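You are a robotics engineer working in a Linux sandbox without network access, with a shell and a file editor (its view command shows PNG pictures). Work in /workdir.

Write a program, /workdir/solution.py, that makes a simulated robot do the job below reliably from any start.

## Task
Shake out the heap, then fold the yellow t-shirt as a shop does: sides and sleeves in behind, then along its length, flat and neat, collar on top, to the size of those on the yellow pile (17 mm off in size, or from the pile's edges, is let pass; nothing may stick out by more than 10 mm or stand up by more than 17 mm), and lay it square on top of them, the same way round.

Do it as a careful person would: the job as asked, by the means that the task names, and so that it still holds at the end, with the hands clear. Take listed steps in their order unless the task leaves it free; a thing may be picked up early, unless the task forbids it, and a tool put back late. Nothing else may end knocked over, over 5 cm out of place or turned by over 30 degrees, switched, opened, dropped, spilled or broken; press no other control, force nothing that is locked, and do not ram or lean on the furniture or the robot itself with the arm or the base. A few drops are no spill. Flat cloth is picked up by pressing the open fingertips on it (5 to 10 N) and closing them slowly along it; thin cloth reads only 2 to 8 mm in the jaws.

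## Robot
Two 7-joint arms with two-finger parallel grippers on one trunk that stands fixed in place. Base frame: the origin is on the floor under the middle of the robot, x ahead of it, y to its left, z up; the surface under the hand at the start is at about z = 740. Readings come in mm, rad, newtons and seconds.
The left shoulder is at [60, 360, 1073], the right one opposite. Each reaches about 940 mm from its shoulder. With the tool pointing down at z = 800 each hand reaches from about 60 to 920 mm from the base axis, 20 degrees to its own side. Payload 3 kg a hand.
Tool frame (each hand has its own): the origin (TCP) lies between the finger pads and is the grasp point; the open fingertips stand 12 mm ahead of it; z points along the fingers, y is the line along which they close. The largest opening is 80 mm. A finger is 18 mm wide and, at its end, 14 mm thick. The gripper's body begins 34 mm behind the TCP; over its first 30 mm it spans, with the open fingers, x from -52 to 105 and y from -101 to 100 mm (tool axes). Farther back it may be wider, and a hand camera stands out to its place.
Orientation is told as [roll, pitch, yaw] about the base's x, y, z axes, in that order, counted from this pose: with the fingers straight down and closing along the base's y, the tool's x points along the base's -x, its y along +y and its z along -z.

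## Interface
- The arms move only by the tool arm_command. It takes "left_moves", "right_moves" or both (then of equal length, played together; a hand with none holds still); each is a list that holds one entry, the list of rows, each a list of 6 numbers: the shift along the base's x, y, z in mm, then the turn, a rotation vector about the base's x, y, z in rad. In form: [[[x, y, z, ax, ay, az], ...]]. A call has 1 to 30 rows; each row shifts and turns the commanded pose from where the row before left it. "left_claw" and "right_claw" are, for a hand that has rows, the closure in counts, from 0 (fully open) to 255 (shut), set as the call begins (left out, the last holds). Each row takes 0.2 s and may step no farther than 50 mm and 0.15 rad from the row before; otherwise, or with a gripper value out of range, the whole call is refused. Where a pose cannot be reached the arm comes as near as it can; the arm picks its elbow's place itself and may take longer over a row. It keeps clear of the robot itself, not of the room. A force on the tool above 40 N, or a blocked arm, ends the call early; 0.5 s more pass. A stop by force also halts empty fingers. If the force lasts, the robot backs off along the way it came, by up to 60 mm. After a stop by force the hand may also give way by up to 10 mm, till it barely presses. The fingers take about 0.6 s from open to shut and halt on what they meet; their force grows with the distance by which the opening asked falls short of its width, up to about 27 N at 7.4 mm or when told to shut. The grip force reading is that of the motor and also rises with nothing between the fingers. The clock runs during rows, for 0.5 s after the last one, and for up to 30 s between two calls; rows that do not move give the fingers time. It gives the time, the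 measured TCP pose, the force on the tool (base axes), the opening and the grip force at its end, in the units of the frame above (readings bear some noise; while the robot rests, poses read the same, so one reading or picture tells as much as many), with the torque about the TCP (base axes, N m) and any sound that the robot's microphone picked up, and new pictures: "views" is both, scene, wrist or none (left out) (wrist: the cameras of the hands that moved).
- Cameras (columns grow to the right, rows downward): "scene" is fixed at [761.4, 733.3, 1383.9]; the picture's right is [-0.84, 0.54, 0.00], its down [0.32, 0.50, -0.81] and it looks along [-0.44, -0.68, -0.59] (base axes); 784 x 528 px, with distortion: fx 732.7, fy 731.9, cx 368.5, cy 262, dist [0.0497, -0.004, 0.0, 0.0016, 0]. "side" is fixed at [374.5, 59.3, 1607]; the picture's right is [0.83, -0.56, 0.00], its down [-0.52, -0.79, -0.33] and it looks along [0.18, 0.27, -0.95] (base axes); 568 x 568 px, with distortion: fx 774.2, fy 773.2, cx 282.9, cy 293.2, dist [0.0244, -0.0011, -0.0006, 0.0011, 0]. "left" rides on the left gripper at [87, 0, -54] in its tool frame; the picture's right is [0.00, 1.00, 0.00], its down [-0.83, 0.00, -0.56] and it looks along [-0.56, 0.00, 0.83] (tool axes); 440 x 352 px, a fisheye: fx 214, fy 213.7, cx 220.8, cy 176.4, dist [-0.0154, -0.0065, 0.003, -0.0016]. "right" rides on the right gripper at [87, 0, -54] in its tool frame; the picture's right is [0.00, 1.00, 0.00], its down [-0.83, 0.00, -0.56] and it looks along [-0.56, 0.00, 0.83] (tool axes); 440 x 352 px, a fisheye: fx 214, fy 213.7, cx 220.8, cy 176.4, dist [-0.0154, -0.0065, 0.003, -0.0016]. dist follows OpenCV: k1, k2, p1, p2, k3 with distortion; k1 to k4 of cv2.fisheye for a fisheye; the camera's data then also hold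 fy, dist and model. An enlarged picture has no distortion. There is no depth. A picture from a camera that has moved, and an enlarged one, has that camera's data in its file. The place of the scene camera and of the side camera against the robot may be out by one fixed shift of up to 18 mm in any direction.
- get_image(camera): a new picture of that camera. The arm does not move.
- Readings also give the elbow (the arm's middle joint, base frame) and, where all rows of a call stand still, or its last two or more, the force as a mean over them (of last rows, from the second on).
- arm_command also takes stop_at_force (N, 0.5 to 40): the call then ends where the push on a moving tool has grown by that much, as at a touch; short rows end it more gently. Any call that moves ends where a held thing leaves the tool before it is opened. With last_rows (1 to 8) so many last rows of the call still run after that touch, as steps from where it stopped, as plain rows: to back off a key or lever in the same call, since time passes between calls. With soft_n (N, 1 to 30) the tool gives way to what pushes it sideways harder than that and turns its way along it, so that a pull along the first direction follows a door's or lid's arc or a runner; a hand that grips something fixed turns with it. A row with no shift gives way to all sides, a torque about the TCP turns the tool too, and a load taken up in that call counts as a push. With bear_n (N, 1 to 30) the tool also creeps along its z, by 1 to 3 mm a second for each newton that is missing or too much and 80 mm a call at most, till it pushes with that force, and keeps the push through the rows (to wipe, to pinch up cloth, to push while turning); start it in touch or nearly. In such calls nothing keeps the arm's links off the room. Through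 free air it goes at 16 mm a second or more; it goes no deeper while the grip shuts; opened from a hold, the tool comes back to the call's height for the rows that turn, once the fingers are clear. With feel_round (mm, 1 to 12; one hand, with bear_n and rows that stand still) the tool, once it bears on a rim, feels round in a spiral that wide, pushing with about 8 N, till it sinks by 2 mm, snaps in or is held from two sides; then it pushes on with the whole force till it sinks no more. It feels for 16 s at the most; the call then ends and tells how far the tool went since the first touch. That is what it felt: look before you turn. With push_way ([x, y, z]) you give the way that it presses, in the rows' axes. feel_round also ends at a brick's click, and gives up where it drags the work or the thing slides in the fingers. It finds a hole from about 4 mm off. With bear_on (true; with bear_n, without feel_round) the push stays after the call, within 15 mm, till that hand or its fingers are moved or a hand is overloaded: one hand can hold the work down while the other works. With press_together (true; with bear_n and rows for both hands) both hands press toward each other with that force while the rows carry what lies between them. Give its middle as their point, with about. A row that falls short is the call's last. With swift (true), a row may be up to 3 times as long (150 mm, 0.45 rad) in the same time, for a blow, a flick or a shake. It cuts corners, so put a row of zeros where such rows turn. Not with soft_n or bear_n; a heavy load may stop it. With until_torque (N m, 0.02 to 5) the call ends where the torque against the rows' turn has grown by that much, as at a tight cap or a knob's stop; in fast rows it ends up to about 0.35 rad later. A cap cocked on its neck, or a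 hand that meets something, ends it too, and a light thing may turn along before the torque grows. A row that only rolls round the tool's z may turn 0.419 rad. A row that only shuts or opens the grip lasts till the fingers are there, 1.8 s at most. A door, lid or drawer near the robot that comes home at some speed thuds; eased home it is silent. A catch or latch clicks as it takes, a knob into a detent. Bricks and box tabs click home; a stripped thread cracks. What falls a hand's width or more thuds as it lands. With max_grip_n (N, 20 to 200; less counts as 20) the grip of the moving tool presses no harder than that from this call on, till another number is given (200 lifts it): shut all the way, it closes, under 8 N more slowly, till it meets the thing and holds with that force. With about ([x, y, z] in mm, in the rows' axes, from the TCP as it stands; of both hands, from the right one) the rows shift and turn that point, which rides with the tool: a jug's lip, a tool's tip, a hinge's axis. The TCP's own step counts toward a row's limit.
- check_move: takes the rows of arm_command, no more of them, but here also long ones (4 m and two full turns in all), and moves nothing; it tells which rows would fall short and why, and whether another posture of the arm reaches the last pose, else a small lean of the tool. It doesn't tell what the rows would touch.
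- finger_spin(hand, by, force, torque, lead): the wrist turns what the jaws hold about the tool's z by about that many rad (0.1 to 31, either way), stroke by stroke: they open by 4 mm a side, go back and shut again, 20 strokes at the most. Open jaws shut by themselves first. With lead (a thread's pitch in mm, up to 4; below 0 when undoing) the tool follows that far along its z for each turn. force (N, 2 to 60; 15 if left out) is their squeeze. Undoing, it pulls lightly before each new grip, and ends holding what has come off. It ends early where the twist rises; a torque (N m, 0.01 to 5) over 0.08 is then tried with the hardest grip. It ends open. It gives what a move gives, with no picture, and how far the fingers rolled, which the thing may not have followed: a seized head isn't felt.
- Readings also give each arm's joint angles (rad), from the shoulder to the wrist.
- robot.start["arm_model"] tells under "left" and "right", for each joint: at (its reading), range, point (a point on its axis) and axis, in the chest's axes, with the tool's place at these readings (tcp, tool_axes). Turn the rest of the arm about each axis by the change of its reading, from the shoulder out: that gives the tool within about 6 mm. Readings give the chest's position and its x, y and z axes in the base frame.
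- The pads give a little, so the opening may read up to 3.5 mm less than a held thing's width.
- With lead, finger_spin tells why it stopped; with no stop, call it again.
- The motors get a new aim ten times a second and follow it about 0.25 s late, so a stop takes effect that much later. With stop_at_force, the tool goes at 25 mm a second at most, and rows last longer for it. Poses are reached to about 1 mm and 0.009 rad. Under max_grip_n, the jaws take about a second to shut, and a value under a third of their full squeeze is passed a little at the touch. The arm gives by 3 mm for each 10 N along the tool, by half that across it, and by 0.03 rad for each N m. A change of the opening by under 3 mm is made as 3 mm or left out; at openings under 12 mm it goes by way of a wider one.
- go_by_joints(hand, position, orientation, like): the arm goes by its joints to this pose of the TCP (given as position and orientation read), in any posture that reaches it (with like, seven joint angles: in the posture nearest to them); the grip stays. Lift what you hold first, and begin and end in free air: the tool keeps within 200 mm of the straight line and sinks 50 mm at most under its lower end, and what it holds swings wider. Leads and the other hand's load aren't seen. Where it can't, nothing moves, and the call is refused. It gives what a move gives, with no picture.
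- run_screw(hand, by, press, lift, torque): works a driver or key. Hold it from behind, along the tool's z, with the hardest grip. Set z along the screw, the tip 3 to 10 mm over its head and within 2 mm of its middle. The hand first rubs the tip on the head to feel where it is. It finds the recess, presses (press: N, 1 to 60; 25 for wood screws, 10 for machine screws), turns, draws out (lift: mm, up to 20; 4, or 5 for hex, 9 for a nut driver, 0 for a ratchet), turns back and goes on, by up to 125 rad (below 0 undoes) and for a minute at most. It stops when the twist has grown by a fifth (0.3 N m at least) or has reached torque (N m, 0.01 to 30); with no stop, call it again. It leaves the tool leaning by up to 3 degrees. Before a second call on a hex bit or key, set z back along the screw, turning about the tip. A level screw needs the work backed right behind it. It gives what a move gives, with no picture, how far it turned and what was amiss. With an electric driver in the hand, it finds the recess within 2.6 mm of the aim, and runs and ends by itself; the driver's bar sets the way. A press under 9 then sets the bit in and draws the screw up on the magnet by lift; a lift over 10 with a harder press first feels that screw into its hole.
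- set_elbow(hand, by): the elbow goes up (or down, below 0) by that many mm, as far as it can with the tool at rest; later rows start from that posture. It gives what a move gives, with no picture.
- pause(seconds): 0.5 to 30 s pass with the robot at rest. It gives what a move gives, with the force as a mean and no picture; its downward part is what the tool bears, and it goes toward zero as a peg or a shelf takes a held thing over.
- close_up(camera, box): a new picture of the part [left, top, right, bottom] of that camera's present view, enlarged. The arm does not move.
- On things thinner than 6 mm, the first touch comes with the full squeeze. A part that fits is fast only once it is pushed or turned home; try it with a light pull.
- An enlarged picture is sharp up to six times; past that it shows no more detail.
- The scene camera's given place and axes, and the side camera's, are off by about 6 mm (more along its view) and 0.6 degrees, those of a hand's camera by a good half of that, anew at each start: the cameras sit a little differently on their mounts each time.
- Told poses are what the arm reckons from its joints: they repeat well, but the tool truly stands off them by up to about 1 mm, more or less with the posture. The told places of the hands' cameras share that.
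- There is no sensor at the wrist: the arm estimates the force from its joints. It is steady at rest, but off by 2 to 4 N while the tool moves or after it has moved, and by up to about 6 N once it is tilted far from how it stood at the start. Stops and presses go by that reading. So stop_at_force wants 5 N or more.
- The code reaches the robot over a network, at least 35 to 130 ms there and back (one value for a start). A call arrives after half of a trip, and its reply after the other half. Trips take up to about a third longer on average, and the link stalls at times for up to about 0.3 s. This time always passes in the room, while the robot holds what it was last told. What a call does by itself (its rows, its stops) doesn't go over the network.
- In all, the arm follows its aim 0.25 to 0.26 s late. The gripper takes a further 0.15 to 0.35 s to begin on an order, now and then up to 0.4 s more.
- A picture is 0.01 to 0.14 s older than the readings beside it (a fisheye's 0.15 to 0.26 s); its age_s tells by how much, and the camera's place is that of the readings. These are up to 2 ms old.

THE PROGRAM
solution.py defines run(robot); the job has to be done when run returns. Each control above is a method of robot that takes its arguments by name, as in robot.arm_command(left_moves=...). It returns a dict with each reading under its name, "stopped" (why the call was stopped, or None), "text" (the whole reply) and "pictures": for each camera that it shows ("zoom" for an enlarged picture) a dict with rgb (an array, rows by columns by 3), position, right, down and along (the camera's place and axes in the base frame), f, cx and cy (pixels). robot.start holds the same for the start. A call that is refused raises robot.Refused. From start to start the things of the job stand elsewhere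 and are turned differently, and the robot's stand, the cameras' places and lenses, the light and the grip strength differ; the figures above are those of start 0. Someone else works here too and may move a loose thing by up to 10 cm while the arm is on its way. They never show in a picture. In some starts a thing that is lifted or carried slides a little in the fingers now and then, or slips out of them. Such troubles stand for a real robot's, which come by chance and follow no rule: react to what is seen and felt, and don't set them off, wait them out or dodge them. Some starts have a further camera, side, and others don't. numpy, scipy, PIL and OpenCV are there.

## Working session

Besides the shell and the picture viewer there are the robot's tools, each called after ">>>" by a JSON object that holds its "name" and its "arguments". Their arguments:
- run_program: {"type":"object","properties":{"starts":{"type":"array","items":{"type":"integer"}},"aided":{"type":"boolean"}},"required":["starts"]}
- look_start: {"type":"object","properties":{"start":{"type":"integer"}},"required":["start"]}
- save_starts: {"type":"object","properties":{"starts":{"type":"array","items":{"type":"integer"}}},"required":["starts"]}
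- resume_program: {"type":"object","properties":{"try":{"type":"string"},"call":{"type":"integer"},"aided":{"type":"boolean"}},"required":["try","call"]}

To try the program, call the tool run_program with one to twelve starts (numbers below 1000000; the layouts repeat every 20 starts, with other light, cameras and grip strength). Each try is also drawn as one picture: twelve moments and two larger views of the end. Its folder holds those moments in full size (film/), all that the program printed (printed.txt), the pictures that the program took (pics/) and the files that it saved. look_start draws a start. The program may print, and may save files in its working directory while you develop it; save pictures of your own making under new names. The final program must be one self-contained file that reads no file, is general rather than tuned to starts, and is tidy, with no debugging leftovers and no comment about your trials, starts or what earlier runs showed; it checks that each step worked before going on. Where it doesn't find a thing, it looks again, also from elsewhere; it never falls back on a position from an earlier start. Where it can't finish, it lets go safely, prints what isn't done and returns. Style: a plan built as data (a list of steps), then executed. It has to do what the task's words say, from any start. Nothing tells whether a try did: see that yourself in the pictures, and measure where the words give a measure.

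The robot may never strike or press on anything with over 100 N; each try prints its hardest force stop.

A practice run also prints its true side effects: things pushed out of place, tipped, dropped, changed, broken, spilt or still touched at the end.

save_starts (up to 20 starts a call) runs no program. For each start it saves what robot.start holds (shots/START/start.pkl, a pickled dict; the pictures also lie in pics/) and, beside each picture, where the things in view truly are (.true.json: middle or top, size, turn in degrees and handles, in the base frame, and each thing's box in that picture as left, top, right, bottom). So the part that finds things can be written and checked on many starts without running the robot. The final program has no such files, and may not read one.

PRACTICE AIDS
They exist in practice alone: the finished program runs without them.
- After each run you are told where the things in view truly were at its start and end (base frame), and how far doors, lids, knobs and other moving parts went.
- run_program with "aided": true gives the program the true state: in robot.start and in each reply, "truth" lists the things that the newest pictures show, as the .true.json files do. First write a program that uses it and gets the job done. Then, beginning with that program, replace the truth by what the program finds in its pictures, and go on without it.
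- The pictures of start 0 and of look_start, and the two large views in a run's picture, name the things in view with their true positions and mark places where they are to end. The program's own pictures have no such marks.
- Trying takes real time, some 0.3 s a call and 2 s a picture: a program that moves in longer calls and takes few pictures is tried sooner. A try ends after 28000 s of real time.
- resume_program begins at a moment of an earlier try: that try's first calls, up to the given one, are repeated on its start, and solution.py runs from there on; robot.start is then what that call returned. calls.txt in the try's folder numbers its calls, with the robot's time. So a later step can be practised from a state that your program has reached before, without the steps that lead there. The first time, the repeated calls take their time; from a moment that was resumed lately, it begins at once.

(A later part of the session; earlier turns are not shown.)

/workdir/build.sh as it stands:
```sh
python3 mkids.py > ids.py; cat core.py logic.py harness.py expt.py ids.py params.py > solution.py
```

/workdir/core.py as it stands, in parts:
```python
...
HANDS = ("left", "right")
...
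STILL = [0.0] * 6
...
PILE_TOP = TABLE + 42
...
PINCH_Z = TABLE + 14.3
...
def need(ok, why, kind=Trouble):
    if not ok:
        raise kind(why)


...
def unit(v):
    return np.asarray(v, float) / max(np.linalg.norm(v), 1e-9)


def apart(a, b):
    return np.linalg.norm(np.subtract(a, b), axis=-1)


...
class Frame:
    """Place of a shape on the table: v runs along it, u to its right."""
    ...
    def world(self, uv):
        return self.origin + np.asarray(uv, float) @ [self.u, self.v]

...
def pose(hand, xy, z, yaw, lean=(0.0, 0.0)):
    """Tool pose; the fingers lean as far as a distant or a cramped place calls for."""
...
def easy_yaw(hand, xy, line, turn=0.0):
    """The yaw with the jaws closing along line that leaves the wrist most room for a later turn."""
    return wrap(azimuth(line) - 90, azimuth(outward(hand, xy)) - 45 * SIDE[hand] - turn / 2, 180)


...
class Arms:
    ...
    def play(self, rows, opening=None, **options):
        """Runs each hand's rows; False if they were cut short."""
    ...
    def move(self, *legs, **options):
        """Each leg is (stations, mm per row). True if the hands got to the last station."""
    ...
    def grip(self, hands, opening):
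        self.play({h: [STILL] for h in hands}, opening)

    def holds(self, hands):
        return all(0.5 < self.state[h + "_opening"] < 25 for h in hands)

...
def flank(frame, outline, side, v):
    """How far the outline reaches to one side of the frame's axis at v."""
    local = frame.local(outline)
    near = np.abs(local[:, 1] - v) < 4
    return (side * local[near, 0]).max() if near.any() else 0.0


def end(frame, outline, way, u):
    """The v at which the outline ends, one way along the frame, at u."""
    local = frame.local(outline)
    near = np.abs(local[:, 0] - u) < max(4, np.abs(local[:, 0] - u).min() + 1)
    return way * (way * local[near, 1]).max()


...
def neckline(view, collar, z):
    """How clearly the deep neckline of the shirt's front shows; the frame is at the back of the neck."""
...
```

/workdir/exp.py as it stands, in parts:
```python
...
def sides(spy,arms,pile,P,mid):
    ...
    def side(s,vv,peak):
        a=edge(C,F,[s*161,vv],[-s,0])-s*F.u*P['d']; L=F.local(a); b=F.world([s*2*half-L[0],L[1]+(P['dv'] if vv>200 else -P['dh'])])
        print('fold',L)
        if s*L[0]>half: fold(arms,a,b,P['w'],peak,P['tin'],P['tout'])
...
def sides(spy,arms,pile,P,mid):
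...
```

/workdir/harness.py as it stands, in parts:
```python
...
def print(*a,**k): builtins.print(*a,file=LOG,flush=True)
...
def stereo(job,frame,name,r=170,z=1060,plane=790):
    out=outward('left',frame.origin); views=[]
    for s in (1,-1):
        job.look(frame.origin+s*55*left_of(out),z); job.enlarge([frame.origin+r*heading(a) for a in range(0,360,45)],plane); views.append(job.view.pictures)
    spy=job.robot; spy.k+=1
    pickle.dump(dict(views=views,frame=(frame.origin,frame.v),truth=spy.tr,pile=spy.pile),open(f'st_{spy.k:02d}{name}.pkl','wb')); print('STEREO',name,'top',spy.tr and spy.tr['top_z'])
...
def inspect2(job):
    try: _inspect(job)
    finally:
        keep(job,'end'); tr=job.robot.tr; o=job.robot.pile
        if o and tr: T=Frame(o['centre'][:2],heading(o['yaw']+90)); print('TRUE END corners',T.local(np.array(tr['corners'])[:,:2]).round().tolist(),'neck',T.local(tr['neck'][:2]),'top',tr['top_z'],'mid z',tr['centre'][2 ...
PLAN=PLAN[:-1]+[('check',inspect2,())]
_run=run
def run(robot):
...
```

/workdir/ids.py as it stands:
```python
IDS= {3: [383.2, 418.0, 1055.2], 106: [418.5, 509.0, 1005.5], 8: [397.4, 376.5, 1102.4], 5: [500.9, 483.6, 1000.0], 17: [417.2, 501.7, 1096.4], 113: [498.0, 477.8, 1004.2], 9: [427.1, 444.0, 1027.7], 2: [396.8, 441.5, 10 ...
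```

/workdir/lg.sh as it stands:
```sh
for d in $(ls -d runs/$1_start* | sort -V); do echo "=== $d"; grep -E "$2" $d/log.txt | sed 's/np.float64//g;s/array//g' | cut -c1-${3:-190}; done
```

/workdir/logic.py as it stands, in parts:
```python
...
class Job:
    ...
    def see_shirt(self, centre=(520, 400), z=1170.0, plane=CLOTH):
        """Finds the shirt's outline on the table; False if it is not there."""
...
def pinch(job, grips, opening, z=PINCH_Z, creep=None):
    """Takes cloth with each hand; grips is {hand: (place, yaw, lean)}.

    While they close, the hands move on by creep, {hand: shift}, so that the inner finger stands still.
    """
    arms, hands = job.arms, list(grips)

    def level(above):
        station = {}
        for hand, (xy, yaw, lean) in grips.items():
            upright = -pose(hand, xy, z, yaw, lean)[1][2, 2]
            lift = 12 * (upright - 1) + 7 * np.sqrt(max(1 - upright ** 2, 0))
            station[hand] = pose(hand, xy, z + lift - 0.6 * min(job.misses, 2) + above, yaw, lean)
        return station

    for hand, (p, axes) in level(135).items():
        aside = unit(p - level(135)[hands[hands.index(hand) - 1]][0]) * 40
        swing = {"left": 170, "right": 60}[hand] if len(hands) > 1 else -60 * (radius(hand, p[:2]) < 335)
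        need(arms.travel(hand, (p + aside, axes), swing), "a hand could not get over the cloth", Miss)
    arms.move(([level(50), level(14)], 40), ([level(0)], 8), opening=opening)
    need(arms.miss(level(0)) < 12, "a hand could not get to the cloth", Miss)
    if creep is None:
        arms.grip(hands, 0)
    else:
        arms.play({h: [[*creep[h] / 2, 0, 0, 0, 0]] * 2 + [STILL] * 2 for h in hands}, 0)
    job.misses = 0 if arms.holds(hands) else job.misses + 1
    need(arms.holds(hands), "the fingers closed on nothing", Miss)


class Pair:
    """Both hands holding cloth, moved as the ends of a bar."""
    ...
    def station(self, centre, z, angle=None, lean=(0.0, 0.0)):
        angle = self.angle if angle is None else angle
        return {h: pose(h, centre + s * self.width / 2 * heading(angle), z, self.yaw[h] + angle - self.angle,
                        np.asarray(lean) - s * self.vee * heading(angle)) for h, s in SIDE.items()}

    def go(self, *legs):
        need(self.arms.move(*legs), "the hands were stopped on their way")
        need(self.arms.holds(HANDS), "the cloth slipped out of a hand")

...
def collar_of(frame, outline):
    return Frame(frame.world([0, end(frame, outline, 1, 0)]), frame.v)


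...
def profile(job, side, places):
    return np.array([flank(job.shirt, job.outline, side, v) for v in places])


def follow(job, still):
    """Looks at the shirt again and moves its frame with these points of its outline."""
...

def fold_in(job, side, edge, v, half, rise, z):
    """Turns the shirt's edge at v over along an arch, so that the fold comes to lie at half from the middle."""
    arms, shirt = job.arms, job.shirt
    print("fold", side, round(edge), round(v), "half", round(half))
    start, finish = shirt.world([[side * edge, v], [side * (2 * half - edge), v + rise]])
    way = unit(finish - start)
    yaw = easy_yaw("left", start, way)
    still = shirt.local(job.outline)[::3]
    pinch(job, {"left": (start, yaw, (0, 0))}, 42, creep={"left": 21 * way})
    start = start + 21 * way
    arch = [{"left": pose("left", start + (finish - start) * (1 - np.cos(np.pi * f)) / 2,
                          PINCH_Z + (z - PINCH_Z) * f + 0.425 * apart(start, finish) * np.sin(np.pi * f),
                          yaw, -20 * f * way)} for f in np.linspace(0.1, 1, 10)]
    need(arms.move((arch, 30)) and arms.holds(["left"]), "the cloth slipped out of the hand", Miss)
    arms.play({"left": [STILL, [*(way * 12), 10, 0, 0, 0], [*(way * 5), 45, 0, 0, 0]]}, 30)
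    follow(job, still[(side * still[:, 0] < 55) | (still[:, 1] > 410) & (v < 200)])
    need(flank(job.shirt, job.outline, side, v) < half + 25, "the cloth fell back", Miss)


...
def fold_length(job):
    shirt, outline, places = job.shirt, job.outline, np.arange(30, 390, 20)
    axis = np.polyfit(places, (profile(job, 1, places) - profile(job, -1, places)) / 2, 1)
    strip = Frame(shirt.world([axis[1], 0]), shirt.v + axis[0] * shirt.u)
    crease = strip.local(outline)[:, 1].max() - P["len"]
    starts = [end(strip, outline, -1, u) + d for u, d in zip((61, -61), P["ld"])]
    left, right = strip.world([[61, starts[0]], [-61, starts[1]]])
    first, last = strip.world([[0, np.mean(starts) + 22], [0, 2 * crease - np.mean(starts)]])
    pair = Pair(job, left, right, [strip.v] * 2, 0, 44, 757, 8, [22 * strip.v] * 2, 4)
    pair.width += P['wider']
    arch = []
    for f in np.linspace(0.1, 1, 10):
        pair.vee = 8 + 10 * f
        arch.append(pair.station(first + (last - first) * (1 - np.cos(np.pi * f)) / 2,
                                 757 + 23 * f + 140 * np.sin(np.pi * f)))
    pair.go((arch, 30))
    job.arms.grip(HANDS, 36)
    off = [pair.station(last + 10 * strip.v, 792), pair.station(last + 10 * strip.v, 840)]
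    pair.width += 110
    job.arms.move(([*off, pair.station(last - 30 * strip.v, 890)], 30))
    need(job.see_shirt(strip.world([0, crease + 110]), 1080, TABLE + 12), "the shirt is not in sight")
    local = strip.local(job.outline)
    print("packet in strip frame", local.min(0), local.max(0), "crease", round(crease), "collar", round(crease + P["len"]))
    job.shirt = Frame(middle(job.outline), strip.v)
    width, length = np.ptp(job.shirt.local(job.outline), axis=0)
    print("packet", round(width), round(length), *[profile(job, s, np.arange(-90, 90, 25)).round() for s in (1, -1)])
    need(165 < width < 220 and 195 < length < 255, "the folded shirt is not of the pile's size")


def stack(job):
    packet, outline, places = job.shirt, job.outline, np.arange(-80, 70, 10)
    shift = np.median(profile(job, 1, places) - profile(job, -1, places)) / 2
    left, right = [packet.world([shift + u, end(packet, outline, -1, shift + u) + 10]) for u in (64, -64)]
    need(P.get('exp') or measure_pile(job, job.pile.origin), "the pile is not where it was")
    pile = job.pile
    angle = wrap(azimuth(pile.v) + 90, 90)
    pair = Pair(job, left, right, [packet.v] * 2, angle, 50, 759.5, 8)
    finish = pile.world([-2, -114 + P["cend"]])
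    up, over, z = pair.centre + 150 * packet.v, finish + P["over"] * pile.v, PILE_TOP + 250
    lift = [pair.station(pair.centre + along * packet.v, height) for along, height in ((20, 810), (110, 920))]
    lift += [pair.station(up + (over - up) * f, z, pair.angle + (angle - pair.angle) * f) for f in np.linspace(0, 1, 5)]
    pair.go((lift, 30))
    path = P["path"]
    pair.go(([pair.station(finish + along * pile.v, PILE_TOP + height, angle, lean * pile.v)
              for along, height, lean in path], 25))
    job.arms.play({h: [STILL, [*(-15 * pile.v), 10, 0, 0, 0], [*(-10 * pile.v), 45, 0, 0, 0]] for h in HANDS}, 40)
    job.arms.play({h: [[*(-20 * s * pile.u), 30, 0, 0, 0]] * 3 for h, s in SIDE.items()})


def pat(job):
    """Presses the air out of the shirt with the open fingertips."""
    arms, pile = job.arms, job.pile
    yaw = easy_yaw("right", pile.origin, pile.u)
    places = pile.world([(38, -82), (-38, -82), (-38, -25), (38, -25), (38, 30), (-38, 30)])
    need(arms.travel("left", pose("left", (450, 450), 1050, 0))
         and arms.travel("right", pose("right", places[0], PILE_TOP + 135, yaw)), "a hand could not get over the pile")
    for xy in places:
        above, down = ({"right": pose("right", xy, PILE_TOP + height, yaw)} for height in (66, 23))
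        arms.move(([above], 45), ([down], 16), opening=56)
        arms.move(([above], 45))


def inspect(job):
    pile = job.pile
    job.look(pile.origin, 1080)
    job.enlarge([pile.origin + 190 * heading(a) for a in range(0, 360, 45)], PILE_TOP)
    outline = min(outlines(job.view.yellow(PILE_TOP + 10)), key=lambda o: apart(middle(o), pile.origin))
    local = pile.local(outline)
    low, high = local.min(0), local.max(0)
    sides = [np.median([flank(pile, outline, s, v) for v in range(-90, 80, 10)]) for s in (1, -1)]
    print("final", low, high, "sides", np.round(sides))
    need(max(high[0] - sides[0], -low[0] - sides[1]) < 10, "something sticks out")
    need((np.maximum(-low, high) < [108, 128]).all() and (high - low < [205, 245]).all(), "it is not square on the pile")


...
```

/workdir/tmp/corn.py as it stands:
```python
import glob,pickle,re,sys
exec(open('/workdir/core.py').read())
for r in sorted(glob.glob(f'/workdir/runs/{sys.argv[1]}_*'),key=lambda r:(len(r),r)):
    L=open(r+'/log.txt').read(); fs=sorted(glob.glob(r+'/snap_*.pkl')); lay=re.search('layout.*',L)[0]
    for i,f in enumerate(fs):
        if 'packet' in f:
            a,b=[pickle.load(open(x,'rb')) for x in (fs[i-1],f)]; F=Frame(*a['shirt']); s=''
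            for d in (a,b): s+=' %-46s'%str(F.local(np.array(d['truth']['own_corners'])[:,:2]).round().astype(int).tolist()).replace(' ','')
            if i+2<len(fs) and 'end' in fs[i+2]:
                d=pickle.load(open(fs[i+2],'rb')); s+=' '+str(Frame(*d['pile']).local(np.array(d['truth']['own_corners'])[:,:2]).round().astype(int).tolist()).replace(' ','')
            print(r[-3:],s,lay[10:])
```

```bash
cd /workdir && cat stv.py; python3 stv.py 022 end 2>&1 | tail -20
```

```text
import cv2,numpy as np,sys,glob,pickle
exec(open('core.py').read())
def mk(ps):
    v=View(ps[0],np.zeros(3))
    for p in ps[1:]: v.add(p)
    return v
def heights(views,F,zs,H=150,W=130,s=1.0):
    uv=np.stack(np.meshgrid(np.arange(-W,W,s),np.arange(H,-H,-s)),-1); xy=F.world(uv); sc=[]
    for z in zs:
        T=[]
        for v in views:
            g=np.log(v.colours(xy,z)[...,:2].sum(-1)+8); g=cv2.GaussianBlur(g,(0,0),.8)-cv2.GaussianBlur(g,(0,0),3); T.append(g/np.sqrt(cv2.GaussianBlur(g*g,(0,0),3)+1e-6))
        sc.append(cv2.GaussianBlur(T[0]*T[1],(0,0),5))
    sc=np.array(sc); return zs[sc.argmax(0)],sc.max(0),views[0].colours(xy,np.median(zs))
if __name__=='__main__':
  T=[]
  for f in sorted(glob.glob(f'runs/{sys.argv[1]}*/st_*{sys.argv[2]}.pkl')):
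    d=pickle.load(open(f,'rb')); F=Frame(*d['frame']); base=782 if 'end' in f else 740
    h,c,im=heights([mk(p) for p in d['views']],F,np.arange(base-8,base+56,1.0))
    inner=h[50:250,50:210][c[50:250,50:210]>.35]; print(f,'truth',d['truth']['top_z'],'pct',np.percentile(inner,[10,50,90,99]),'conf',np.median(c[50:250,50:210]).round(2))
    col=cv2.applyColorMap(np.clip((h-base)*255/45,0,255).astype('u1'),cv2.COLORMAP_TURBO); col[c<.3]=0
    t=np.vstack([im[:,:,::-1].astype('u1'),col]).copy(); cv2.putText(t,f[9:-4].replace('start','s')+' %d'%d['truth']['top_z'],(3,12),0,.45,(255,255,255),1); T.append(t)
  n=7; T+=[T[0]*0]*(-len(T)%n); cv2.imwrite('tmp/m.png',np.vstack([np.hstack(T[i:i+n]) for i in range(0,len(T),n)]))
runs/022_start0/st_18end.pkl truth 821.0 pct [798. 812. 820. 823.] conf 0.79
runs/022_start0/st_20end.pkl truth 813.0 pct [802. 812. 818. 829.] conf 0.64
runs/022_start13/st_16end.pkl truth 826.0 pct [787. 800. 812. 815.] conf 0.62
runs/022_start13/st_18end.pkl truth 819.0 pct [793. 804. 812. 817.] conf 0.63
runs/022_start14/st_18end.pkl truth 820.0 pct [794. 804. 811. 813.] conf 0.7
runs/022_start14/st_20end.pkl truth 813.0 pct [780. 787. 793. 795.] conf 0.79
runs/022_start16/st_18end.pkl truth 822.0 pct [784. 802. 809. 829.] conf 0.67
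runs/022_start16/st_20end.pkl truth 812.0 pct [781. 791. 797. 809.] conf 0.77
runs/022_start18/st_18end.pkl truth 822.0 pct [802. 814. 821. 824.] conf 0.68
runs/022_start18/st_20end.pkl truth 814.0 pct [788. 796. 801. 802.] conf 0.81
```

View /workdir/tmp/m.png

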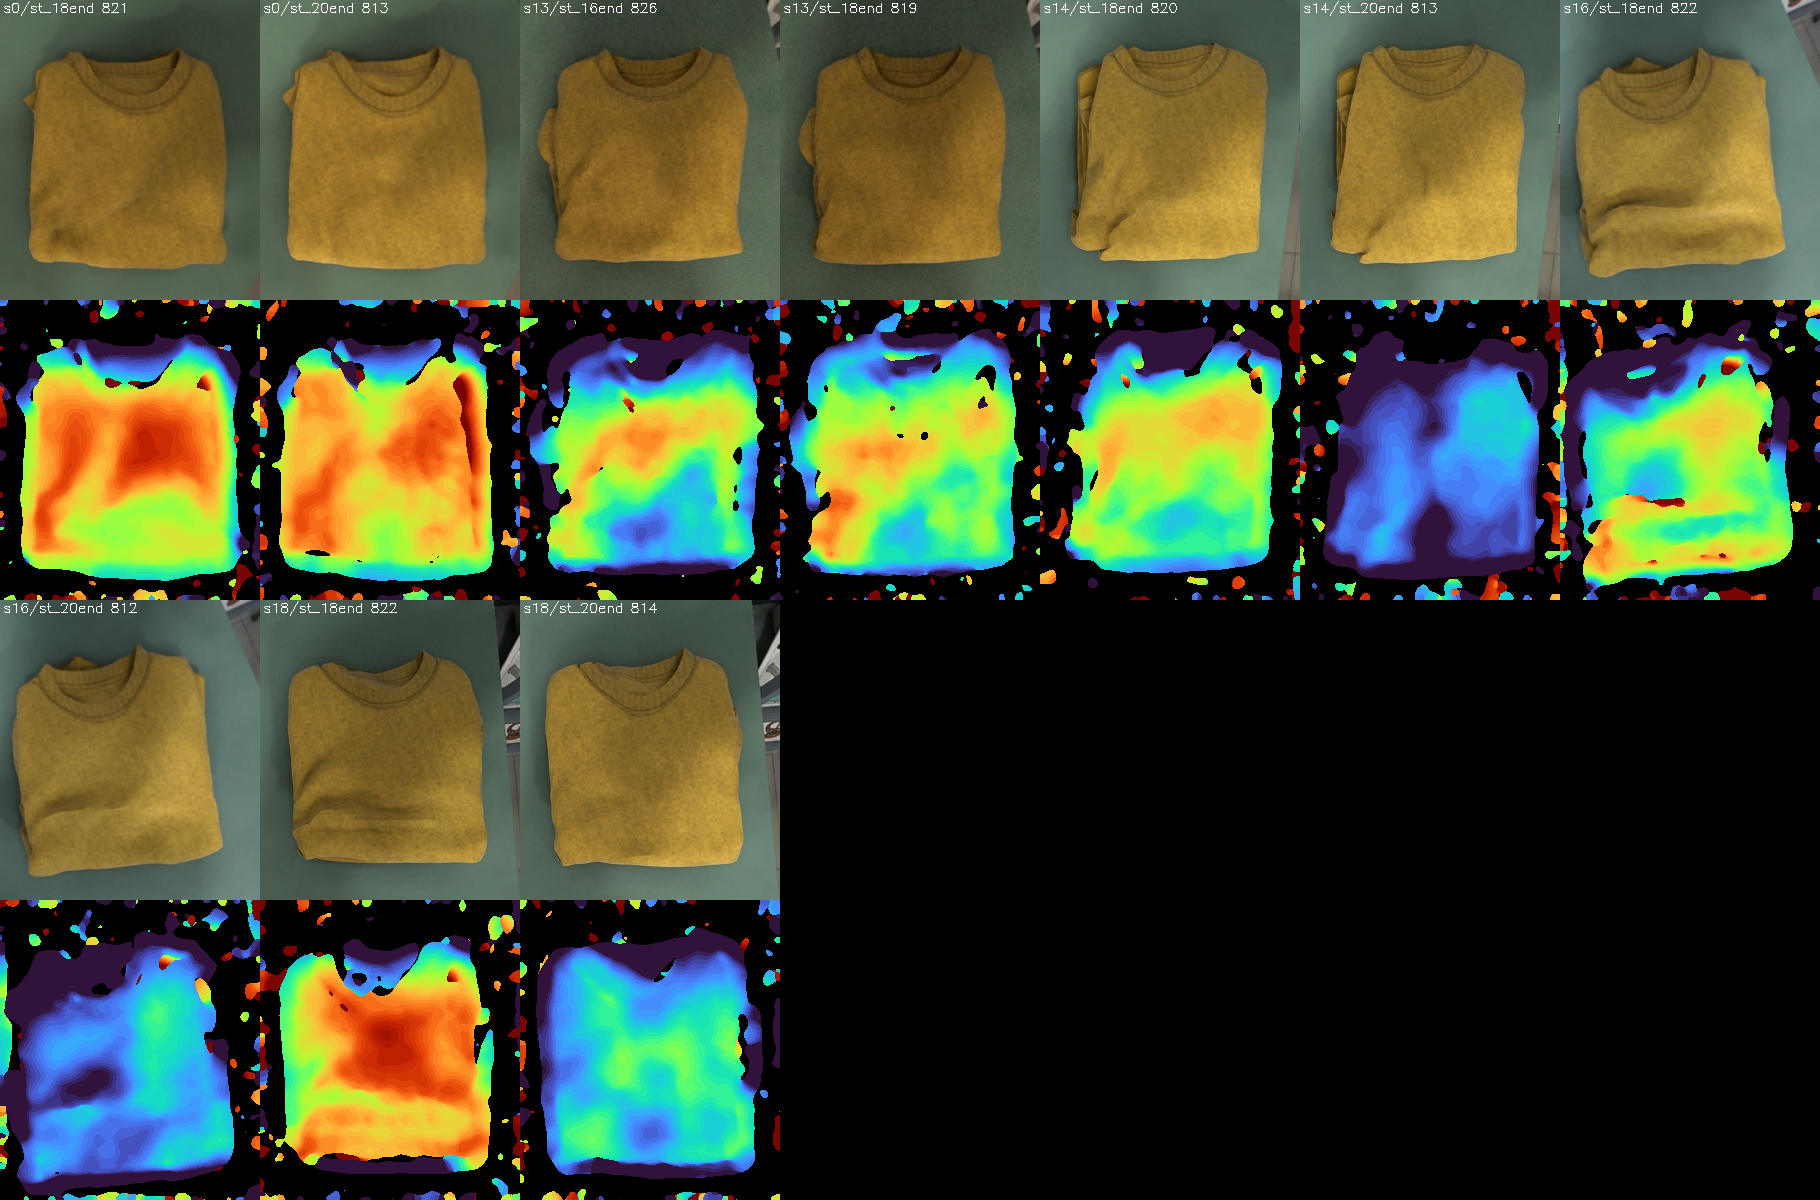

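```bash
cd /workdir && cp logic.py old/logic_027.py && cp expt.py old/expt_030.py && : > expt.py && python3 - <<'E'
s=open('logic.py').read()
i=s.index('def fold_in('); j=s.index('    need(job.see_shirt(strip.world([0, crease + 110])')
s=s[:i]+'''def turn_over(job, start, finish, low, high):
    """Takes an edge of the cloth at the height low and carries it along an arch to the height high."""
    arms, way = job.arms, unit(finish - start)
    yaw = easy_yaw("left", start, way)
    pinch(job, {"left": (start, yaw, (0, 0))}, 42, low, {"left": 21 * way})
    start = start + 21 * way
    arch = [{"left": pose("left", start + (finish - start) * (1 - np.cos(np.pi * f)) / 2,
                          low + (high - low) * f + 0.425 * apart(start, finish) * np.sin(np.pi * f),
                          yaw, -20 * f * way)} for f in np.linspace(0.1, 1, 10)]
    need(arms.move((arch, 30)) and arms.holds(["left"]), "the cloth slipped out of the hand", Miss)
    arms.play({"left": [STILL, [*(way * 12), 10, 0, 0, 0], [*(way * 5), 45, 0, 0, 0]]}, 30)


def fold_in(job, side, start, finish, z):
    """Turns a point of the shirt's side over onto its back; u counts toward that side."""
    print("fold", side, np.round(start), np.round(finish))
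    still = job.shirt.local(job.outline)[::3]
    turn_over(job, *job.shirt.world(np.array([start, finish]) * [side, 1]), PINCH_Z, z)
    follow(job, still[(side * still[:, 0] < 55) | (still[:, 1] > 410) & (start[1] < 200)])
    need(flank(job.shirt, job.outline, side, start[1]) < (start[0] + finish[0]) / 2 + 30, "the cloth fell back", Miss)


def fold_sleeve(job, side):
    local = job.shirt.local(job.outline)
    local = local[(local[:, 1] > 200) & (local[:, 1] < 380)]
    v = np.clip(local[np.argmax(side * local[:, 0]), 1] - 10, 295, 320)
    edge, half = flank(job.shirt, job.outline, side, v) - 8, P["shalf"][side < 0]
    if side < 0:
        half += np.clip(0.7 * (P["chest"] - profile(job, 1, (260, 310, 360)).mean()), -8, 8)
    fold_in(job, side, (edge, v), (2 * half - edge, v + P['srise']), 768 if side > 0 else 774)


def fold_side(job, side):
    v = end(job.shirt, job.outline, -1, side * 120) + P["hv"]
    edge = flank(job.shirt, job.outline, side, v) - 10
    fold_in(job, side, (edge, v), (P["hfin"], v + P["hrise"]), 764 if side > 0 else 769)
    need(profile(job, side, np.arange(30, 390, 20)).max() < 115, "a side is not folded in")


def fold_length(job):
    shirt, outline, places = job.shirt, job.outline, np.arange(30, 390, 20)
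    axis = np.polyfit(places, (profile(job, 1, places) - profile(job, -1, places)) / 2, 1)
    strip = Frame(shirt.world([axis[1], 0]), shirt.v + axis[0] * shirt.u)
    crease = strip.local(outline)[:, 1].max() - P["len"]
    if P["single"]:
        start = end(strip, outline, -1, 0) + 12
        turn_over(job, *strip.world([[0, start], [0, 2 * crease - start]]), 758, 782)
    else:
        starts = [end(strip, outline, -1, u) + d for u, d in zip((46, -46), P["ld"])]
        left, right = strip.world([[54, starts[0]], [-54, starts[1]]])
        first, last = strip.world([[0, np.mean(starts) + 22], [0, 2 * crease - np.mean(starts)]])
        pair = Pair(job, left, right, [strip.v] * 2, 0, 44, 757, 14, [22 * strip.v] * 2, 4)
        arch = []
        for f in np.linspace(0.1, 1, 10):
            pair.vee = 14 + 6 * f
            arch.append(pair.station(first + (last - first) * (1 - np.cos(np.pi * f)) / 2,
                                     757 + 23 * f + 140 * np.sin(np.pi * f)))
        pair.go((arch, 30))
        job.arms.grip(HANDS, 36)
        off = [pair.station(last + 10 * strip.v, 792), pair.station(last + 10 * strip.v, 840)]
        pair.width += 110
        job.arms.move(([*off, pair.station(last - 30 * strip.v, 890)], 30))
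'''+s[j:]
s=s.replace("P.get('exp') or ","")
s=s.replace('''    places = pile.world([(38, -82), (-38, -82), (-38, -25), (38, -25), (38, 30), (-38, 30)])
''','''    pu, pvs, depth, opening = P["pat"]
    places = pile.world([(pu * s * (-1) ** k, v) for k, v in enumerate(pvs) for s in (1, -1)])
''').replace("for height in (66, 23))","for height in (66, depth))").replace("opening=56)","opening=opening)")
s=s.replace('''    need(max(high[0] - sides[0]''','''    print("neck", round(neckline(job.view, collar_of(pile, outline), PILE_TOP + 25), 3))
    need(max(high[0] - sides[0]''')
open('logic.py','w').write(s)
s=open('harness.py').read()
s=s.replace("""'mid z',tr['centre'][2])
""","""'mid z',tr['centre'][2])
        if P.get('stereo'): stereo(job,job.pile,'end')
""")
open('harness.py','w').write(s)
E
cat > params.py <<'E'
# lay: du,dv,slant,opening,creep,more
LA=(13,15,0,42,14,22); PA=(38,(-82,-25,30),23,56); PB=(44,(-82,-38,2,42),21,36)
P=dict(moves=9,attempts=1,wall=3500,trueface=False,lay=LA,hv=38,hfin=-12,hrise=-15,shalf=(101,95),chest=89,srise=5,len=241,ld=(11,15),cend=21,single=False,pat=PA,stereo=True,
  over=228,path=((205,210,5),(115,125,12),(40,53,20),(0,30,25)))
A=dict(hfin=-12); B=dict(hfin=-27); C=dict(hfin=-27,single=True); Q=dict(pat=PB)
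VARIANTS={0:A,1:B,2:C,3:{**A,**Q},4:{**B,**Q},8:{**C,**Q},11:A,12:B,13:C,14:{**A,**Q},18:{**B,**Q},100:{**C,**Q}}
E
sh build.sh; python3 mock.py ik | grep -E "IK|Could|Trace|Error|Not|MOVE|fold"; V="dict(single=True,pat=(44,(-82,-38,2,42),21,36))" python3 mock.py ik | grep -E "IK|Could|Trace|Error|Not|neck"
```

```text
MOVE hang [513.1 596.5]
MOVE spread [370.9 598. ] [627.2 178.5]
MOVE spread [353.5 355. ] [626.2 133.5]
MOVE lay_flat [702.5 417.2] [526.7 193.2]
fold 1 [204. 295.] [ -2. 300.]
fold 1 [129.  65.] [-12.  50.]
fold -1 [184. 320.] [ 12. 325.]
fold -1 [150.  62.] [-12.  47.]
Could not check: it is not square on the pile.
Not done: check
   IK miss 0 left [354. 474. 880.] [ 10.   2. -10.] 5.0 [-2.9  0.3  2.5  3.   0.8  0.2 -3.2]
neck 0.175
Could not check: it is not square on the pile.
Not done: check
```

```bash
cd /workdir && python3 - <<'E'
s=open('logic.py').read()
s=s.replace("def turn_over(job, start, finish, low, high):","def turn_over(job, start, finish, low, high, lean=20):").replace("yaw, -20 * f * way)}","yaw, -lean * f * way)}").replace("758, 782)","758, 782, 0)")
open('logic.py','w').write(s)
E
sh build.sh; V="dict(single=True,pat=(44,(-82,-38,2,42),21,36))" python3 mock.py ik | grep -E "IK|Could|Trace|Error|Not|neck"
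```

```text
neck 0.175
Could not check: it is not square on the pile.
Not done: check
```

>>> {"name": "run_program", "arguments": {"starts": [0,1,2,3,4,8,11,12,13,14,18,100], "aided": true}}

```text
start 0: the program ran to its end; ended at 287 s after 153 calls; force stops 0; side effects: none; picture: runs/031_start0/film.png
truly, at the start (base frame, mm): yellow t-shirt middle [595.0, 261.0, 767.0], its own corners (two of the hem, then the upper outer ends) [[605.0, 256.0, 741.0], [572.0, 305.0, 741.0], [550.0, 339.0, 742.0], [645.0, 184.0, 741.0]], the middle of its top edge [599.0, 369.0, 743.0], 25% lying open; folded yellow t-shirt middle [695.0, 14.0, 771.0], turned -60.0 degrees
truly, at the end (base frame, mm): yellow t-shirt middle [689.0, 8.0, 795.0], its own corners (two of the hem, then the upper outer ends) [[726.0, 104.0, 787.0], [780.0, 16.0, 802.0], [737.0, 31.0, 796.0], [691.0, 16.0, 794.0]], the middle of its top edge [783.0, 59.0, 783.0], 28% lying open; folded yellow t-shirt middle [695.0, 14.0, 771.0], turned -60.0 degrees; folded yellow t-shirt middle [701.0, 18.0, 750.0], turned -62.0 degrees

start 1: the program ran to its end; ended at 297 s after 150 calls; force stops 0; side effects: none; picture: runs/031_start1/film.png
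truly, at the start (base frame, mm): yellow t-shirt middle [599.0, 285.0, 767.0], its own corners (two of the hem, then the upper outer ends) [[604.0, 294.0, 741.0], [554.0, 263.0, 741.0], [519.0, 244.0, 742.0], [679.0, 331.0, 741.0]], the middle of its top edge [492.0, 294.0, 743.0], 24% lying open; folded yellow t-shirt middle [657.0, -64.0, 771.0], turned -93.0 degrees; folded yellow t-shirt middle [667.0, -64.0, 750.0], turned -96.0 degrees
truly, at the end (base frame, mm): yellow t-shirt middle [648.0, -71.0, 794.0], its own corners (two of the hem, then the upper outer ends) [[726.0, -52.0, 790.0], [734.0, -99.0, 790.0], [653.0, -103.0, 790.0], [699.0, -46.0, 793.0]], the middle of its top edge [759.0, -106.0, 783.0], 27% lying open; folded yellow t-shirt middle [657.0, -64.0, 771.0], turned -93.0 degrees; folded yellow t-shirt middle [667.0, -64.0, 750.0], turned -96.0 degrees

start 2: the program ran to its end; ended at 291 s after 149 calls; force stops 0; side effects: none; picture: runs/031_start2/film.png
truly, at the start (base frame, mm): yellow t-shirt middle [601.0, 281.0, 767.0], its own corners (two of the hem, then the upper outer ends) [[608.0, 289.0, 741.0], [552.0, 271.0, 741.0], [514.0, 259.0, 742.0], [689.0, 308.0, 741.0]], the middle of its top edge [499.0, 314.0, 743.0], 24% lying open; folded yellow t-shirt middle [620.0, 41.0, 771.0], turned -99.0 degrees; folded yellow t-shirt middle [630.0, 37.0, 750.0], turned -101.0 degrees
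truly, at the end (base frame, mm): yellow t-shirt middle [614.0, 33.0, 793.0], its own corners (two of the hem, then the upper outer ends) [[533.0, 78.0, 793.0], [635.0, -10.0, 787.0], [651.0, -4.0, 782.0], [731.0, 16.0, 788.0]], the middle of its top edge [734.0, -28.0, 763.0], 31% lying open; folded yellow t-shirt middle [620.0, 41.0, 771.0], turned -99.0 degrees; folded yellow t-shirt middle [630.0, 37.0, 750.0], turned -101.0 degrees

start 3: the program ran to its end; ended at 305 s after 154 calls; force stops 0; side effects: none; picture: runs/031_start3/film.png
truly, at the start (base frame, mm): yellow t-shirt middle [596.0, 288.0, 767.0], its own corners (two of the hem, then the upper outer ends) [[599.0, 298.0, 741.0], [558.0, 255.0, 741.0], [530.0, 227.0, 742.0], [661.0, 353.0, 741.0]], the middle of its top edge [490.0, 268.0, 743.0], 25% lying open; folded yellow t-shirt middle [568.0, -47.0, 771.0], turned -83.0 degrees; folded yellow t-shirt middle [580.0, -38.0, 750.0], turned -86.0 degrees
truly, at the end (base frame, mm): yellow t-shirt middle [551.0, -41.0, 795.0], its own corners (two of the hem, then the upper outer ends) [[629.0, -14.0, 786.0], [632.0, -59.0, 789.0], [587.0, -74.0, 799.0], [570.0, 13.0, 800.0]], the middle of its top edge [667.0, -17.0, 783.0], 27% lying open; folded yellow t-shirt middle [568.0, -47.0, 771.0], turned -83.0 degrees; folded yellow t-shirt middle [580.0, -38.0, 750.0], turned -86.0 degrees

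start 4: the program ran to its end; ended at 440 s after 204 calls; force stops 0; side effects: none; picture: runs/031_start4/film.png
truly, at the start (base frame, mm): yellow t-shirt middle [586.0, 258.0, 767.0], its own corners (two of the hem, then the upper outer ends) [[592.0, 249.0, 741.0], [590.0, 308.0, 741.0], [590.0, 348.0, 742.0], [587.0, 166.0, 741.0]], the middle of its top edge [647.0, 347.0, 743.0], 24% lying open; folded yellow t-shirt middle [569.0, -55.0, 771.0], turned -77.0 degrees; folded yellow t-shirt middle [579.0, -43.0, 750.0], turned -79.0 degrees
truly, at the end (base frame, mm): yellow t-shirt middle [547.0, -53.0, 795.0], its own corners (two of the hem, then the upper outer ends) [[618.0, -40.0, 788.0], [643.0, -46.0, 786.0], [559.0, -104.0, 792.0], [585.0, 3.0, 795.0]], the middle of its top edge [664.0, -52.0, 783.0], 26% lying open; folded yellow t-shirt middle [569.0, -55.0, 771.0], turned -77.0 degrees; folded yellow t-shirt middle [579.0, -43.0, 750.0], turned -79.0 degrees

start 8: the program ran to its end; ended at 219 s after 112 calls; force stops 0; side effects: none; picture: runs/031_start8/film.png
truly, at the start (base frame, mm): yellow t-shirt middle [602.0, 277.0, 767.0], its own corners (two of the hem, then the upper outer ends) [[611.0, 283.0, 741.0], [552.0, 278.0, 741.0], [512.0, 276.0, 742.0], [694.0, 283.0, 741.0]], the middle of its top edge [510.0, 333.0, 743.0], 24% lying open; folded yellow t-shirt middle [582.0, -11.0, 771.0], turned -115.0 degrees; folded yellow t-shirt middle [591.0, -6.0, 750.0], turned -118.0 degrees
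truly, at the end (base frame, mm): yellow t-shirt middle [446.0, 419.0, 758.0], its own corners (two of the hem, then the upper outer ends) [[463.0, 467.0, 773.0], [380.0, 464.0, 751.0], [434.0, 413.0, 769.0], [447.0, 429.0, 753.0]], the middle of its top edge [332.0, 486.0, 742.0], 28% lying open; folded yellow t-shirt middle [582.0, -11.0, 771.0], turned -115.0 degrees; folded yellow t-shirt middle [591.0, -6.0, 750.0], turned -118.0 degrees

start 11: the program ran to its end; ended at 297 s after 150 calls; force stops 0; side effects: none; picture: runs/031_start11/film.png
truly, at the start (base frame, mm): yellow t-shirt middle [568.0, 278.0, 767.0], its own corners (two of the hem, then the upper outer ends) [[558.0, 275.0, 741.0], [615.0, 262.0, 741.0], [654.0, 252.0, 742.0], [479.0, 301.0, 741.0]], the middle of its top edge [639.0, 197.0, 743.0], 25% lying open; folded yellow t-shirt middle [702.0, -45.0, 771.0], turned -83.0 degrees
truly, at the end (base frame, mm): yellow t-shirt middle [694.0, -45.0, 796.0], its own corners (two of the hem, then the upper outer ends) [[769.0, -25.0, 792.0], [771.0, -57.0, 785.0], [712.0, -43.0, 793.0], [719.0, -29.0, 805.0]], the middle of its top edge [805.0, -29.0, 785.0], 27% lying open; folded yellow t-shirt middle [702.0, -45.0, 771.0], turned -83.0 degrees; folded yellow t-shirt middle [714.0, -36.0, 750.0], turned -86.0 degrees

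start 12: the program ran to its end; ended at 281 s after 150 calls; force stops 0; side effects: none; picture: runs/031_start12/film.png
truly, at the start (base frame, mm): yellow t-shirt middle [568.0, 277.0, 767.0], its own corners (two of the hem, then the upper outer ends) [[558.0, 274.0, 741.0], [616.0, 264.0, 741.0], [655.0, 255.0, 742.0], [478.0, 296.0, 741.0]], the middle of its top edge [643.0, 200.0, 743.0], 24% lying open; folded yellow t-shirt middle [710.0, -38.0, 771.0], turned -66.0 degrees
truly, at the end (base frame, mm): yellow t-shirt middle [706.0, -42.0, 795.0], its own corners (two of the hem, then the upper outer ends) [[769.0, -1.0, 788.0], [786.0, -18.0, 790.0], [731.0, -75.0, 790.0], [737.0, -32.0, 800.0]], the middle of its top edge [821.0, -6.0, 783.0], 27% lying open; folded yellow t-shirt middle [710.0, -38.0, 771.0], turned -66.0 degrees; folded yellow t-shirt middle [717.0, -31.0, 750.0], turned -69.0 degrees

start 13: the program ran to its end; ended at 300 s after 149 calls; force stops 0; side effects: none; picture: runs/031_start13/film.png
truly, at the start (base frame, mm): yellow t-shirt middle [597.0, 287.0, 767.0], its own corners (two of the hem, then the upper outer ends) [[601.0, 297.0, 741.0], [557.0, 258.0, 741.0], [525.0, 233.0, 742.0], [669.0, 345.0, 741.0]], the middle of its top edge [490.0, 279.0, 743.0], 25% lying open; folded yellow t-shirt middle [648.0, -12.0, 771.0], turned -102.0 degrees; folded yellow t-shirt middle [658.0, -13.0, 750.0], turned -105.0 degrees
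truly, at the end (base frame, mm): yellow t-shirt middle [638.0, -26.0, 793.0], its own corners (two of the hem, then the upper outer ends) [[695.0, 1.0, 790.0], [702.0, -43.0, 787.0], [678.0, -40.0, 789.0], [692.0, -33.0, 790.0]], the middle of its top edge [748.0, -96.0, 772.0], 29% lying open; folded yellow t-shirt middle [648.0, -12.0, 771.0], turned -102.0 degrees; folded yellow t-shirt middle [658.0, -13.0, 750.0], turned -105.0 degrees

start 14: the program ran to its end; ended at 302 s after 154 calls; force stops 0; side effects: none; picture: runs/031_start14/film.png
truly, at the start (base frame, mm): yellow t-shirt middle [575.0, 288.0, 767.0], its own corners (two of the hem, then the upper outer ends) [[565.0, 293.0, 741.0], [599.0, 245.0, 741.0], [621.0, 212.0, 742.0], [523.0, 365.0, 741.0]], the middle of its top edge [573.0, 181.0, 743.0], 24% lying open; folded yellow t-shirt middle [633.0, -37.0, 771.0], turned -83.0 degrees; folded yellow t-shirt middle [644.0, -27.0, 750.0], turned -86.0 degrees
truly, at the end (base frame, mm): yellow t-shirt middle [620.0, -35.0, 794.0], its own corners (two of the hem, then the upper outer ends) [[689.0, -5.0, 788.0], [689.0, -79.0, 789.0], [681.0, -78.0, 793.0], [646.0, 12.0, 793.0]], the middle of its top edge [742.0, -10.0, 783.0], 28% lying open; folded yellow t-shirt middle [633.0, -37.0, 771.0], turned -83.0 degrees; folded yellow t-shirt middle [644.0, -27.0, 750.0], turned -86.0 degrees

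start 18: the program ran to its end; ended at 291 s after 153 calls; force stops 0; side effects: none; picture: runs/031_start18/film.png
truly, at the start (base frame, mm): yellow t-shirt middle [579.0, 291.0, 767.0], its own corners (two of the hem, then the upper outer ends) [[572.0, 299.0, 741.0], [589.0, 243.0, 741.0], [599.0, 204.0, 742.0], [555.0, 380.0, 741.0]], the middle of its top edge [543.0, 190.0, 743.0], 24% lying open; folded yellow t-shirt middle [691.0, -46.0, 771.0], turned -95.0 degrees; folded yellow t-shirt middle [701.0, -48.0, 750.0], turned -98.0 degrees
truly, at the end (base frame, mm): yellow t-shirt middle [682.0, -47.0, 795.0], its own corners (two of the hem, then the upper outer ends) [[764.0, -49.0, 791.0], [768.0, -77.0, 786.0], [692.0, -81.0, 798.0], [695.0, -26.0, 792.0]], the middle of its top edge [797.0, -65.0, 783.0], 27% lying open; folded yellow t-shirt middle [691.0, -46.0, 771.0], turned -95.0 degrees; folded yellow t-shirt middle [701.0, -48.0, 750.0], turned -98.0 degrees

start 100: the program ran to its end; ended at 288 s after 151 calls; force stops 0; side effects: none; picture: runs/031_start100/film.png
truly, at the start (base frame, mm): yellow t-shirt middle [595.0, 262.0, 767.0], its own corners (two of the hem, then the upper outer ends) [[604.0, 257.0, 741.0], [572.0, 305.0, 741.0], [550.0, 339.0, 742.0], [645.0, 184.0, 741.0]], the middle of its top edge [599.0, 369.0, 743.0], 25% lying open; folded yellow t-shirt middle [695.0, 14.0, 771.0], turned -60.0 degrees; folded yellow t-shirt middle [701.0, 19.0, 750.0], turned -62.0 degrees
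truly, at the end (base frame, mm): yellow t-shirt middle [691.0, 10.0, 795.0], its own corners (two of the hem, then the upper outer ends) [[728.0, 63.0, 788.0], [765.0, 4.0, 784.0], [738.0, -44.0, 799.0], [695.0, 55.0, 795.0]], the middle of its top edge [797.0, 66.0, 783.0], 28% lying open; folded yellow t-shirt middle [695.0, 14.0, 771.0], turned -60.0 degrees; folded yellow t-shirt middle [701.0, 19.0, 750.0], turned -62.0 degrees
```

```bash
cd /workdir; R=$(ls runs | tail -1 | cut -c1-3); echo $R; sh lg.sh $R 'layout|Could|final|TRUE END|WALL|Trying|Trace|Error|FACE|packet [0-9]|^neck' 150 | cut -c1-170; python3 tmp/corn.py $R; M=shirt python3 sn.py $R 6 1.15 'packet|end' all 0 300 0 300
```

```text
031
=== runs/031_start0
layout 0 {'hfin': -12}
FACE False 0.022 truth False
packet 199 217 [ 89.  88.  90.  91.  92. 101. 103.  81.] [93. 95. 95. 95. 93. 91. 88. 85.]
final [-101.7 -118.5] [109.9 108.9] sides [105.  96.]
neck 0.132
TRUE END corners [[-82.0, -105.0], [63.0, -105.0], [109.0, 85.0], [-74.0, 99.0]] neck [ 5.  98.7] top 817.0 mid z 795.0
Could not check: it is not square on the pile.
=== runs/031_start1
layout 1 {'hfin': -27}
FACE False 0.022 truth False
packet 179 214 [82. 84. 86. 87. 89. 89. 89. 87.] [71. 84. 86. 88. 89. 89. 88. 86.]
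final [ -88.8 -114.9] [106.7 109.5] sides [99. 88.]
neck 0.056
TRUE END corners [[61.0, -104.0], [114.0, 84.0], [-69.0, 111.0], [-75.0, -102.0]] neck [ 36.6 104.1] top 816.0 mid z 794.0
=== runs/031_start2
layout 2 {'hfin': -27, 'single': True}
FACE False 0.023 truth False
packet 189 250 [92. 95. 85. 81. 84. 87. 87. 87.] [75. 92. 90. 91. 92. 93. 93. 91.]
final [ -86.  -124.7] [113.4 121.7] sides [104.  84.]
neck 0.034
TRUE END corners [[51.0, -117.0], [113.0, 105.0], [-67.0, 132.0], [-76.0, -109.0]] neck [ 50.3 123.4] top 819.0 mid z 793.0
Could not check: it is not square on the pile.
=== runs/031_start3
layout 3 {'hfin': -12, 'pat': (44, (-82, -38, 2, 42), 21, 36)}
FACE False 0.026 truth False
packet 173 212 [81. 85. 84. 84. 85. 85. 86. 86.] [87. 86. 81. 83. 83. 83. 83. 83.]
final [-103.4 -121.2] [ 84.2 108.9] sides [83. 96.]
neck 0.111
TRUE END corners [[-81.0, -106.0], [79.0, -105.0], [63.0, 103.0], [-106.0, 92.0]] neck [-17.7 101.9] top 817.0 mid z 795.0
=== runs/031_start4
layout 4 {'hfin': -27, 'pat': (44, (-82, -38, 2, 42), 21, 36)}
FACE False 0.022 truth False
packet 172 214 [83. 79. 81. 82. 84. 85. 84. 78.] [64. 79. 85. 86. 86. 85. 84. 83.]
final [ -89.  -125.4] [ 95.9 100.4] sides [87. 85.]
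neck 0.107
TRUE END corners [[-92.0, -109.0], [50.0, -118.0], [97.0, 80.0], [-70.0, 98.0]] neck [18.4 93.2] top 820.0 mid z 795.0
=== runs/031_start8
layout 8 {'hfin': -27, 'single': True, 'pat': (44, (-82, -38, 2, 42), 21, 36)}
FACE False 0.03 truth False
packet 178 256 [79. 82. 82. 84. 86. 87. 88. 86.] [81. 87. 89. 90. 89. 90. 88. 87.]
Could not fold the shirt along its length: the folded shirt is not of the pile's size.
=== runs/031_start11
layout 11 {'hfin': -12}
FACE False 0.025 truth False
packet 176 213 [82. 84. 84. 85. 87. 87. 86. 81.] [88. 84. 86. 85. 84. 83. 82. 81.]
final [ -91.3 -113.9] [ 92.9 109.7] sides [90. 88.]
neck 0.112
TRUE END corners [[-77.0, -104.0], [79.0, -103.0], [75.0, 118.0], [-93.0, 94.0]] neck [ -3.3 104.2] top 821.0 mid z 796.0
=== runs/031_start12
layout 12 {'hfin': -27}
FACE False 0.024 truth False
packet 178 216 [79. 84. 84. 85. 88. 88. 86. 84.] [86. 84. 88. 87. 86. 85. 81. 80.]
final [ -92.2 -114.2] [ 98.5 108.9] sides [91. 91.]
neck 0.111
TRUE END corners [[-74.0, -102.0], [79.0, -94.0], [94.0, 109.0], [-81.0, 111.0]] neck [ 15.9 114.4] top 818.0 mid z 795.0
=== runs/031_start13
layout 13 {'hfin': -27, 'single': True}
FACE False 0.029 truth False
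packet 201 251 [ 90.  99. 102.  96.  85.  85.  85.  86.] [70. 93. 97. 99. 99. 98. 98. 94.]
final [ -88.4 -117.6] [119.8 122. ] sides [108.  87.]
neck 0.029
TRUE END corners [[49.0, -112.0], [129.0, 87.0], [-42.0, 130.0], [-84.0, -88.0]] neck [ 61.4 115.3] top 821.0 mid z 793.0
Could not check: something sticks out.
=== runs/031_start14
layout 14 {'hfin': -12, 'pat': (44, (-82, -38, 2, 42), 21, 36)}
FACE False 0.025 truth False
packet 182 221 [91. 89. 89. 88. 88. 88. 88. 89.] [92. 85. 86. 86. 86. 86. 86. 84.]
final [ -95.1 -120.7] [ 90.8 113.9] sides [88. 92.]
neck 0.131
TRUE END corners [[-89.0, -104.0], [81.0, -108.0], [75.0, 112.0], [-92.0, 103.0]] neck [-13.5 111.5] top 812.0 mid z 794.0
=== runs/031_start18
layout 18 {'hfin': -27, 'pat': (44, (-82, -38, 2, 42), 21, 36)}
FACE False 0.028 truth False
packet 178 212 [83. 84. 85. 87. 88. 88. 88. 87.] [89. 85. 85. 85. 84. 84. 84. 84.]
final [ -90.  -117.1] [ 95.8 109.1] sides [93. 89.]
neck 0.157
TRUE END corners [[85.0, -101.0], [90.0, 108.0], [-87.0, 100.0], [-76.0, -104.0]] neck [  9.7 107.3] top 816.0 mid z 795.0
=== runs/031_start100
layout 100 {'hfin': -27, 'single': True, 'pat': (44, (-82, -38, 2, 42), 21, 36)}
FACE False 0.029 truth False
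packet 173 231 [78. 82. 82. 84. 87. 88. 86. 83.] [85. 83. 84. 83. 84. 84. 83. 82.]
final [ -97.8 -118.8] [ 97.5 111.9] sides [95. 91.]
neck 0.166
TRUE END corners [[-74.0, -104.0], [77.0, -105.0], [94.0, 109.0], [-94.0, 104.0]] neck [  6.  114.3] top 817.0 mid z 795.0
rt0  [[7,28],[33,4],[22,320],[31,306]]              [[-20,418],[-18,433],[20,331],[29,313]]        [[-62,71],[42,72],[7,43],[-4,-4]] 'hfin': -12}
rt1  [[-6,33],[42,19],[-36,311],[35,331]]           [[-24,391],[22,419],[-35,310],[36,331]]        [[-17,65],[30,76],[39,-5],[-21,37]] 'hfin': -27}
rt2  [[-17,31],[25,21],[-35,294],[44,315]]          [[35,219],[20,384],[-32,292],[45,316]]         [[-25,-97],[47,18],[38,32],[6,108]] 'hfin': -27, 'single': True}
rt3  [[-14,15],[17,27],[-33,313],[50,317]]          [[-11,417],[4,392],[-31,316],[51,324]]         [[-24,64],[21,62],[30,15],[-58,9]] 'hfin': -12, 'pat': (44, (-82, -38, 2, 42), 21, 36)}
rt4  [[-4,31],[42,19],[-42,307],[45,343]]           [[-22,393],[-7,406],[-43,307],[48,343]]        [[-2,48],[9,71],[48,-23],[-51,25]] 'hfin': -27, 'pat': (44, (-82, -38, 2, 42), 21, 36)}
rt8  [[-16,32],[33,39],[-16,301],[10,302]]          [[54,308],[7,376],[-7,303],[13,301]]           'hfin': -27, 'single': True, 'pat': (44, (-82, -38, 2, 42), 21, 36)}
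t11  [[-8,26],[13,29],[0,313],[16,318]]             [[-20,401],[8,406],[1,319],[16,319]]           [[-12,64],[20,63],[-1,6],[-14,14]] {'hfin': -12}
t12  [[-23,10],[34,20],[-37,299],[-4,300]]          [[-13,397],[35,402],[-31,305],[-4,301]]        [[-4,66],[18,75],[47,1],[11,24]] {'hfin': -27}
t13  [[-4,30],[37,29],[9,296],[30,313]]             [[93,214],[28,407],[16,300],[28,312]]          [[-26,39],[15,56],[17,32],[7,44]] {'hfin': -27, 'single': True}
t14  [[0,20],[11,33],[-52,338],[40,333]]            [[-9,393],[-50,386],[-54,341],[40,333]]        [[-25,58],[48,49],[46,41],[-48,17]] {'hfin': -12, 'pat': (44, (-82, -38, 2, 42), 21, 36)}
t18  [[-11,28],[17,35],[-20,310],[35,302]]          [[-20,421],[-18,402],[-23,316],[32,304]]       [[1,68],[28,74],[38,-2],[-17,-3]] {'hfin': -27, 'pat': (44, (-82, -38, 2, 42), 21, 36)}
100  [[-8,24],[33,35],[-48,302],[24,311]]           [[-18,352],[-1,379],[-50,299],[27,304]]        [[-22,49],[48,51],[76,3],[-31,17]]  {'hfin': -27, 'single': True, 'pat': (44, (-82, -38, 2, 42), 21, 36)}
(1044, 1566, 3)
```

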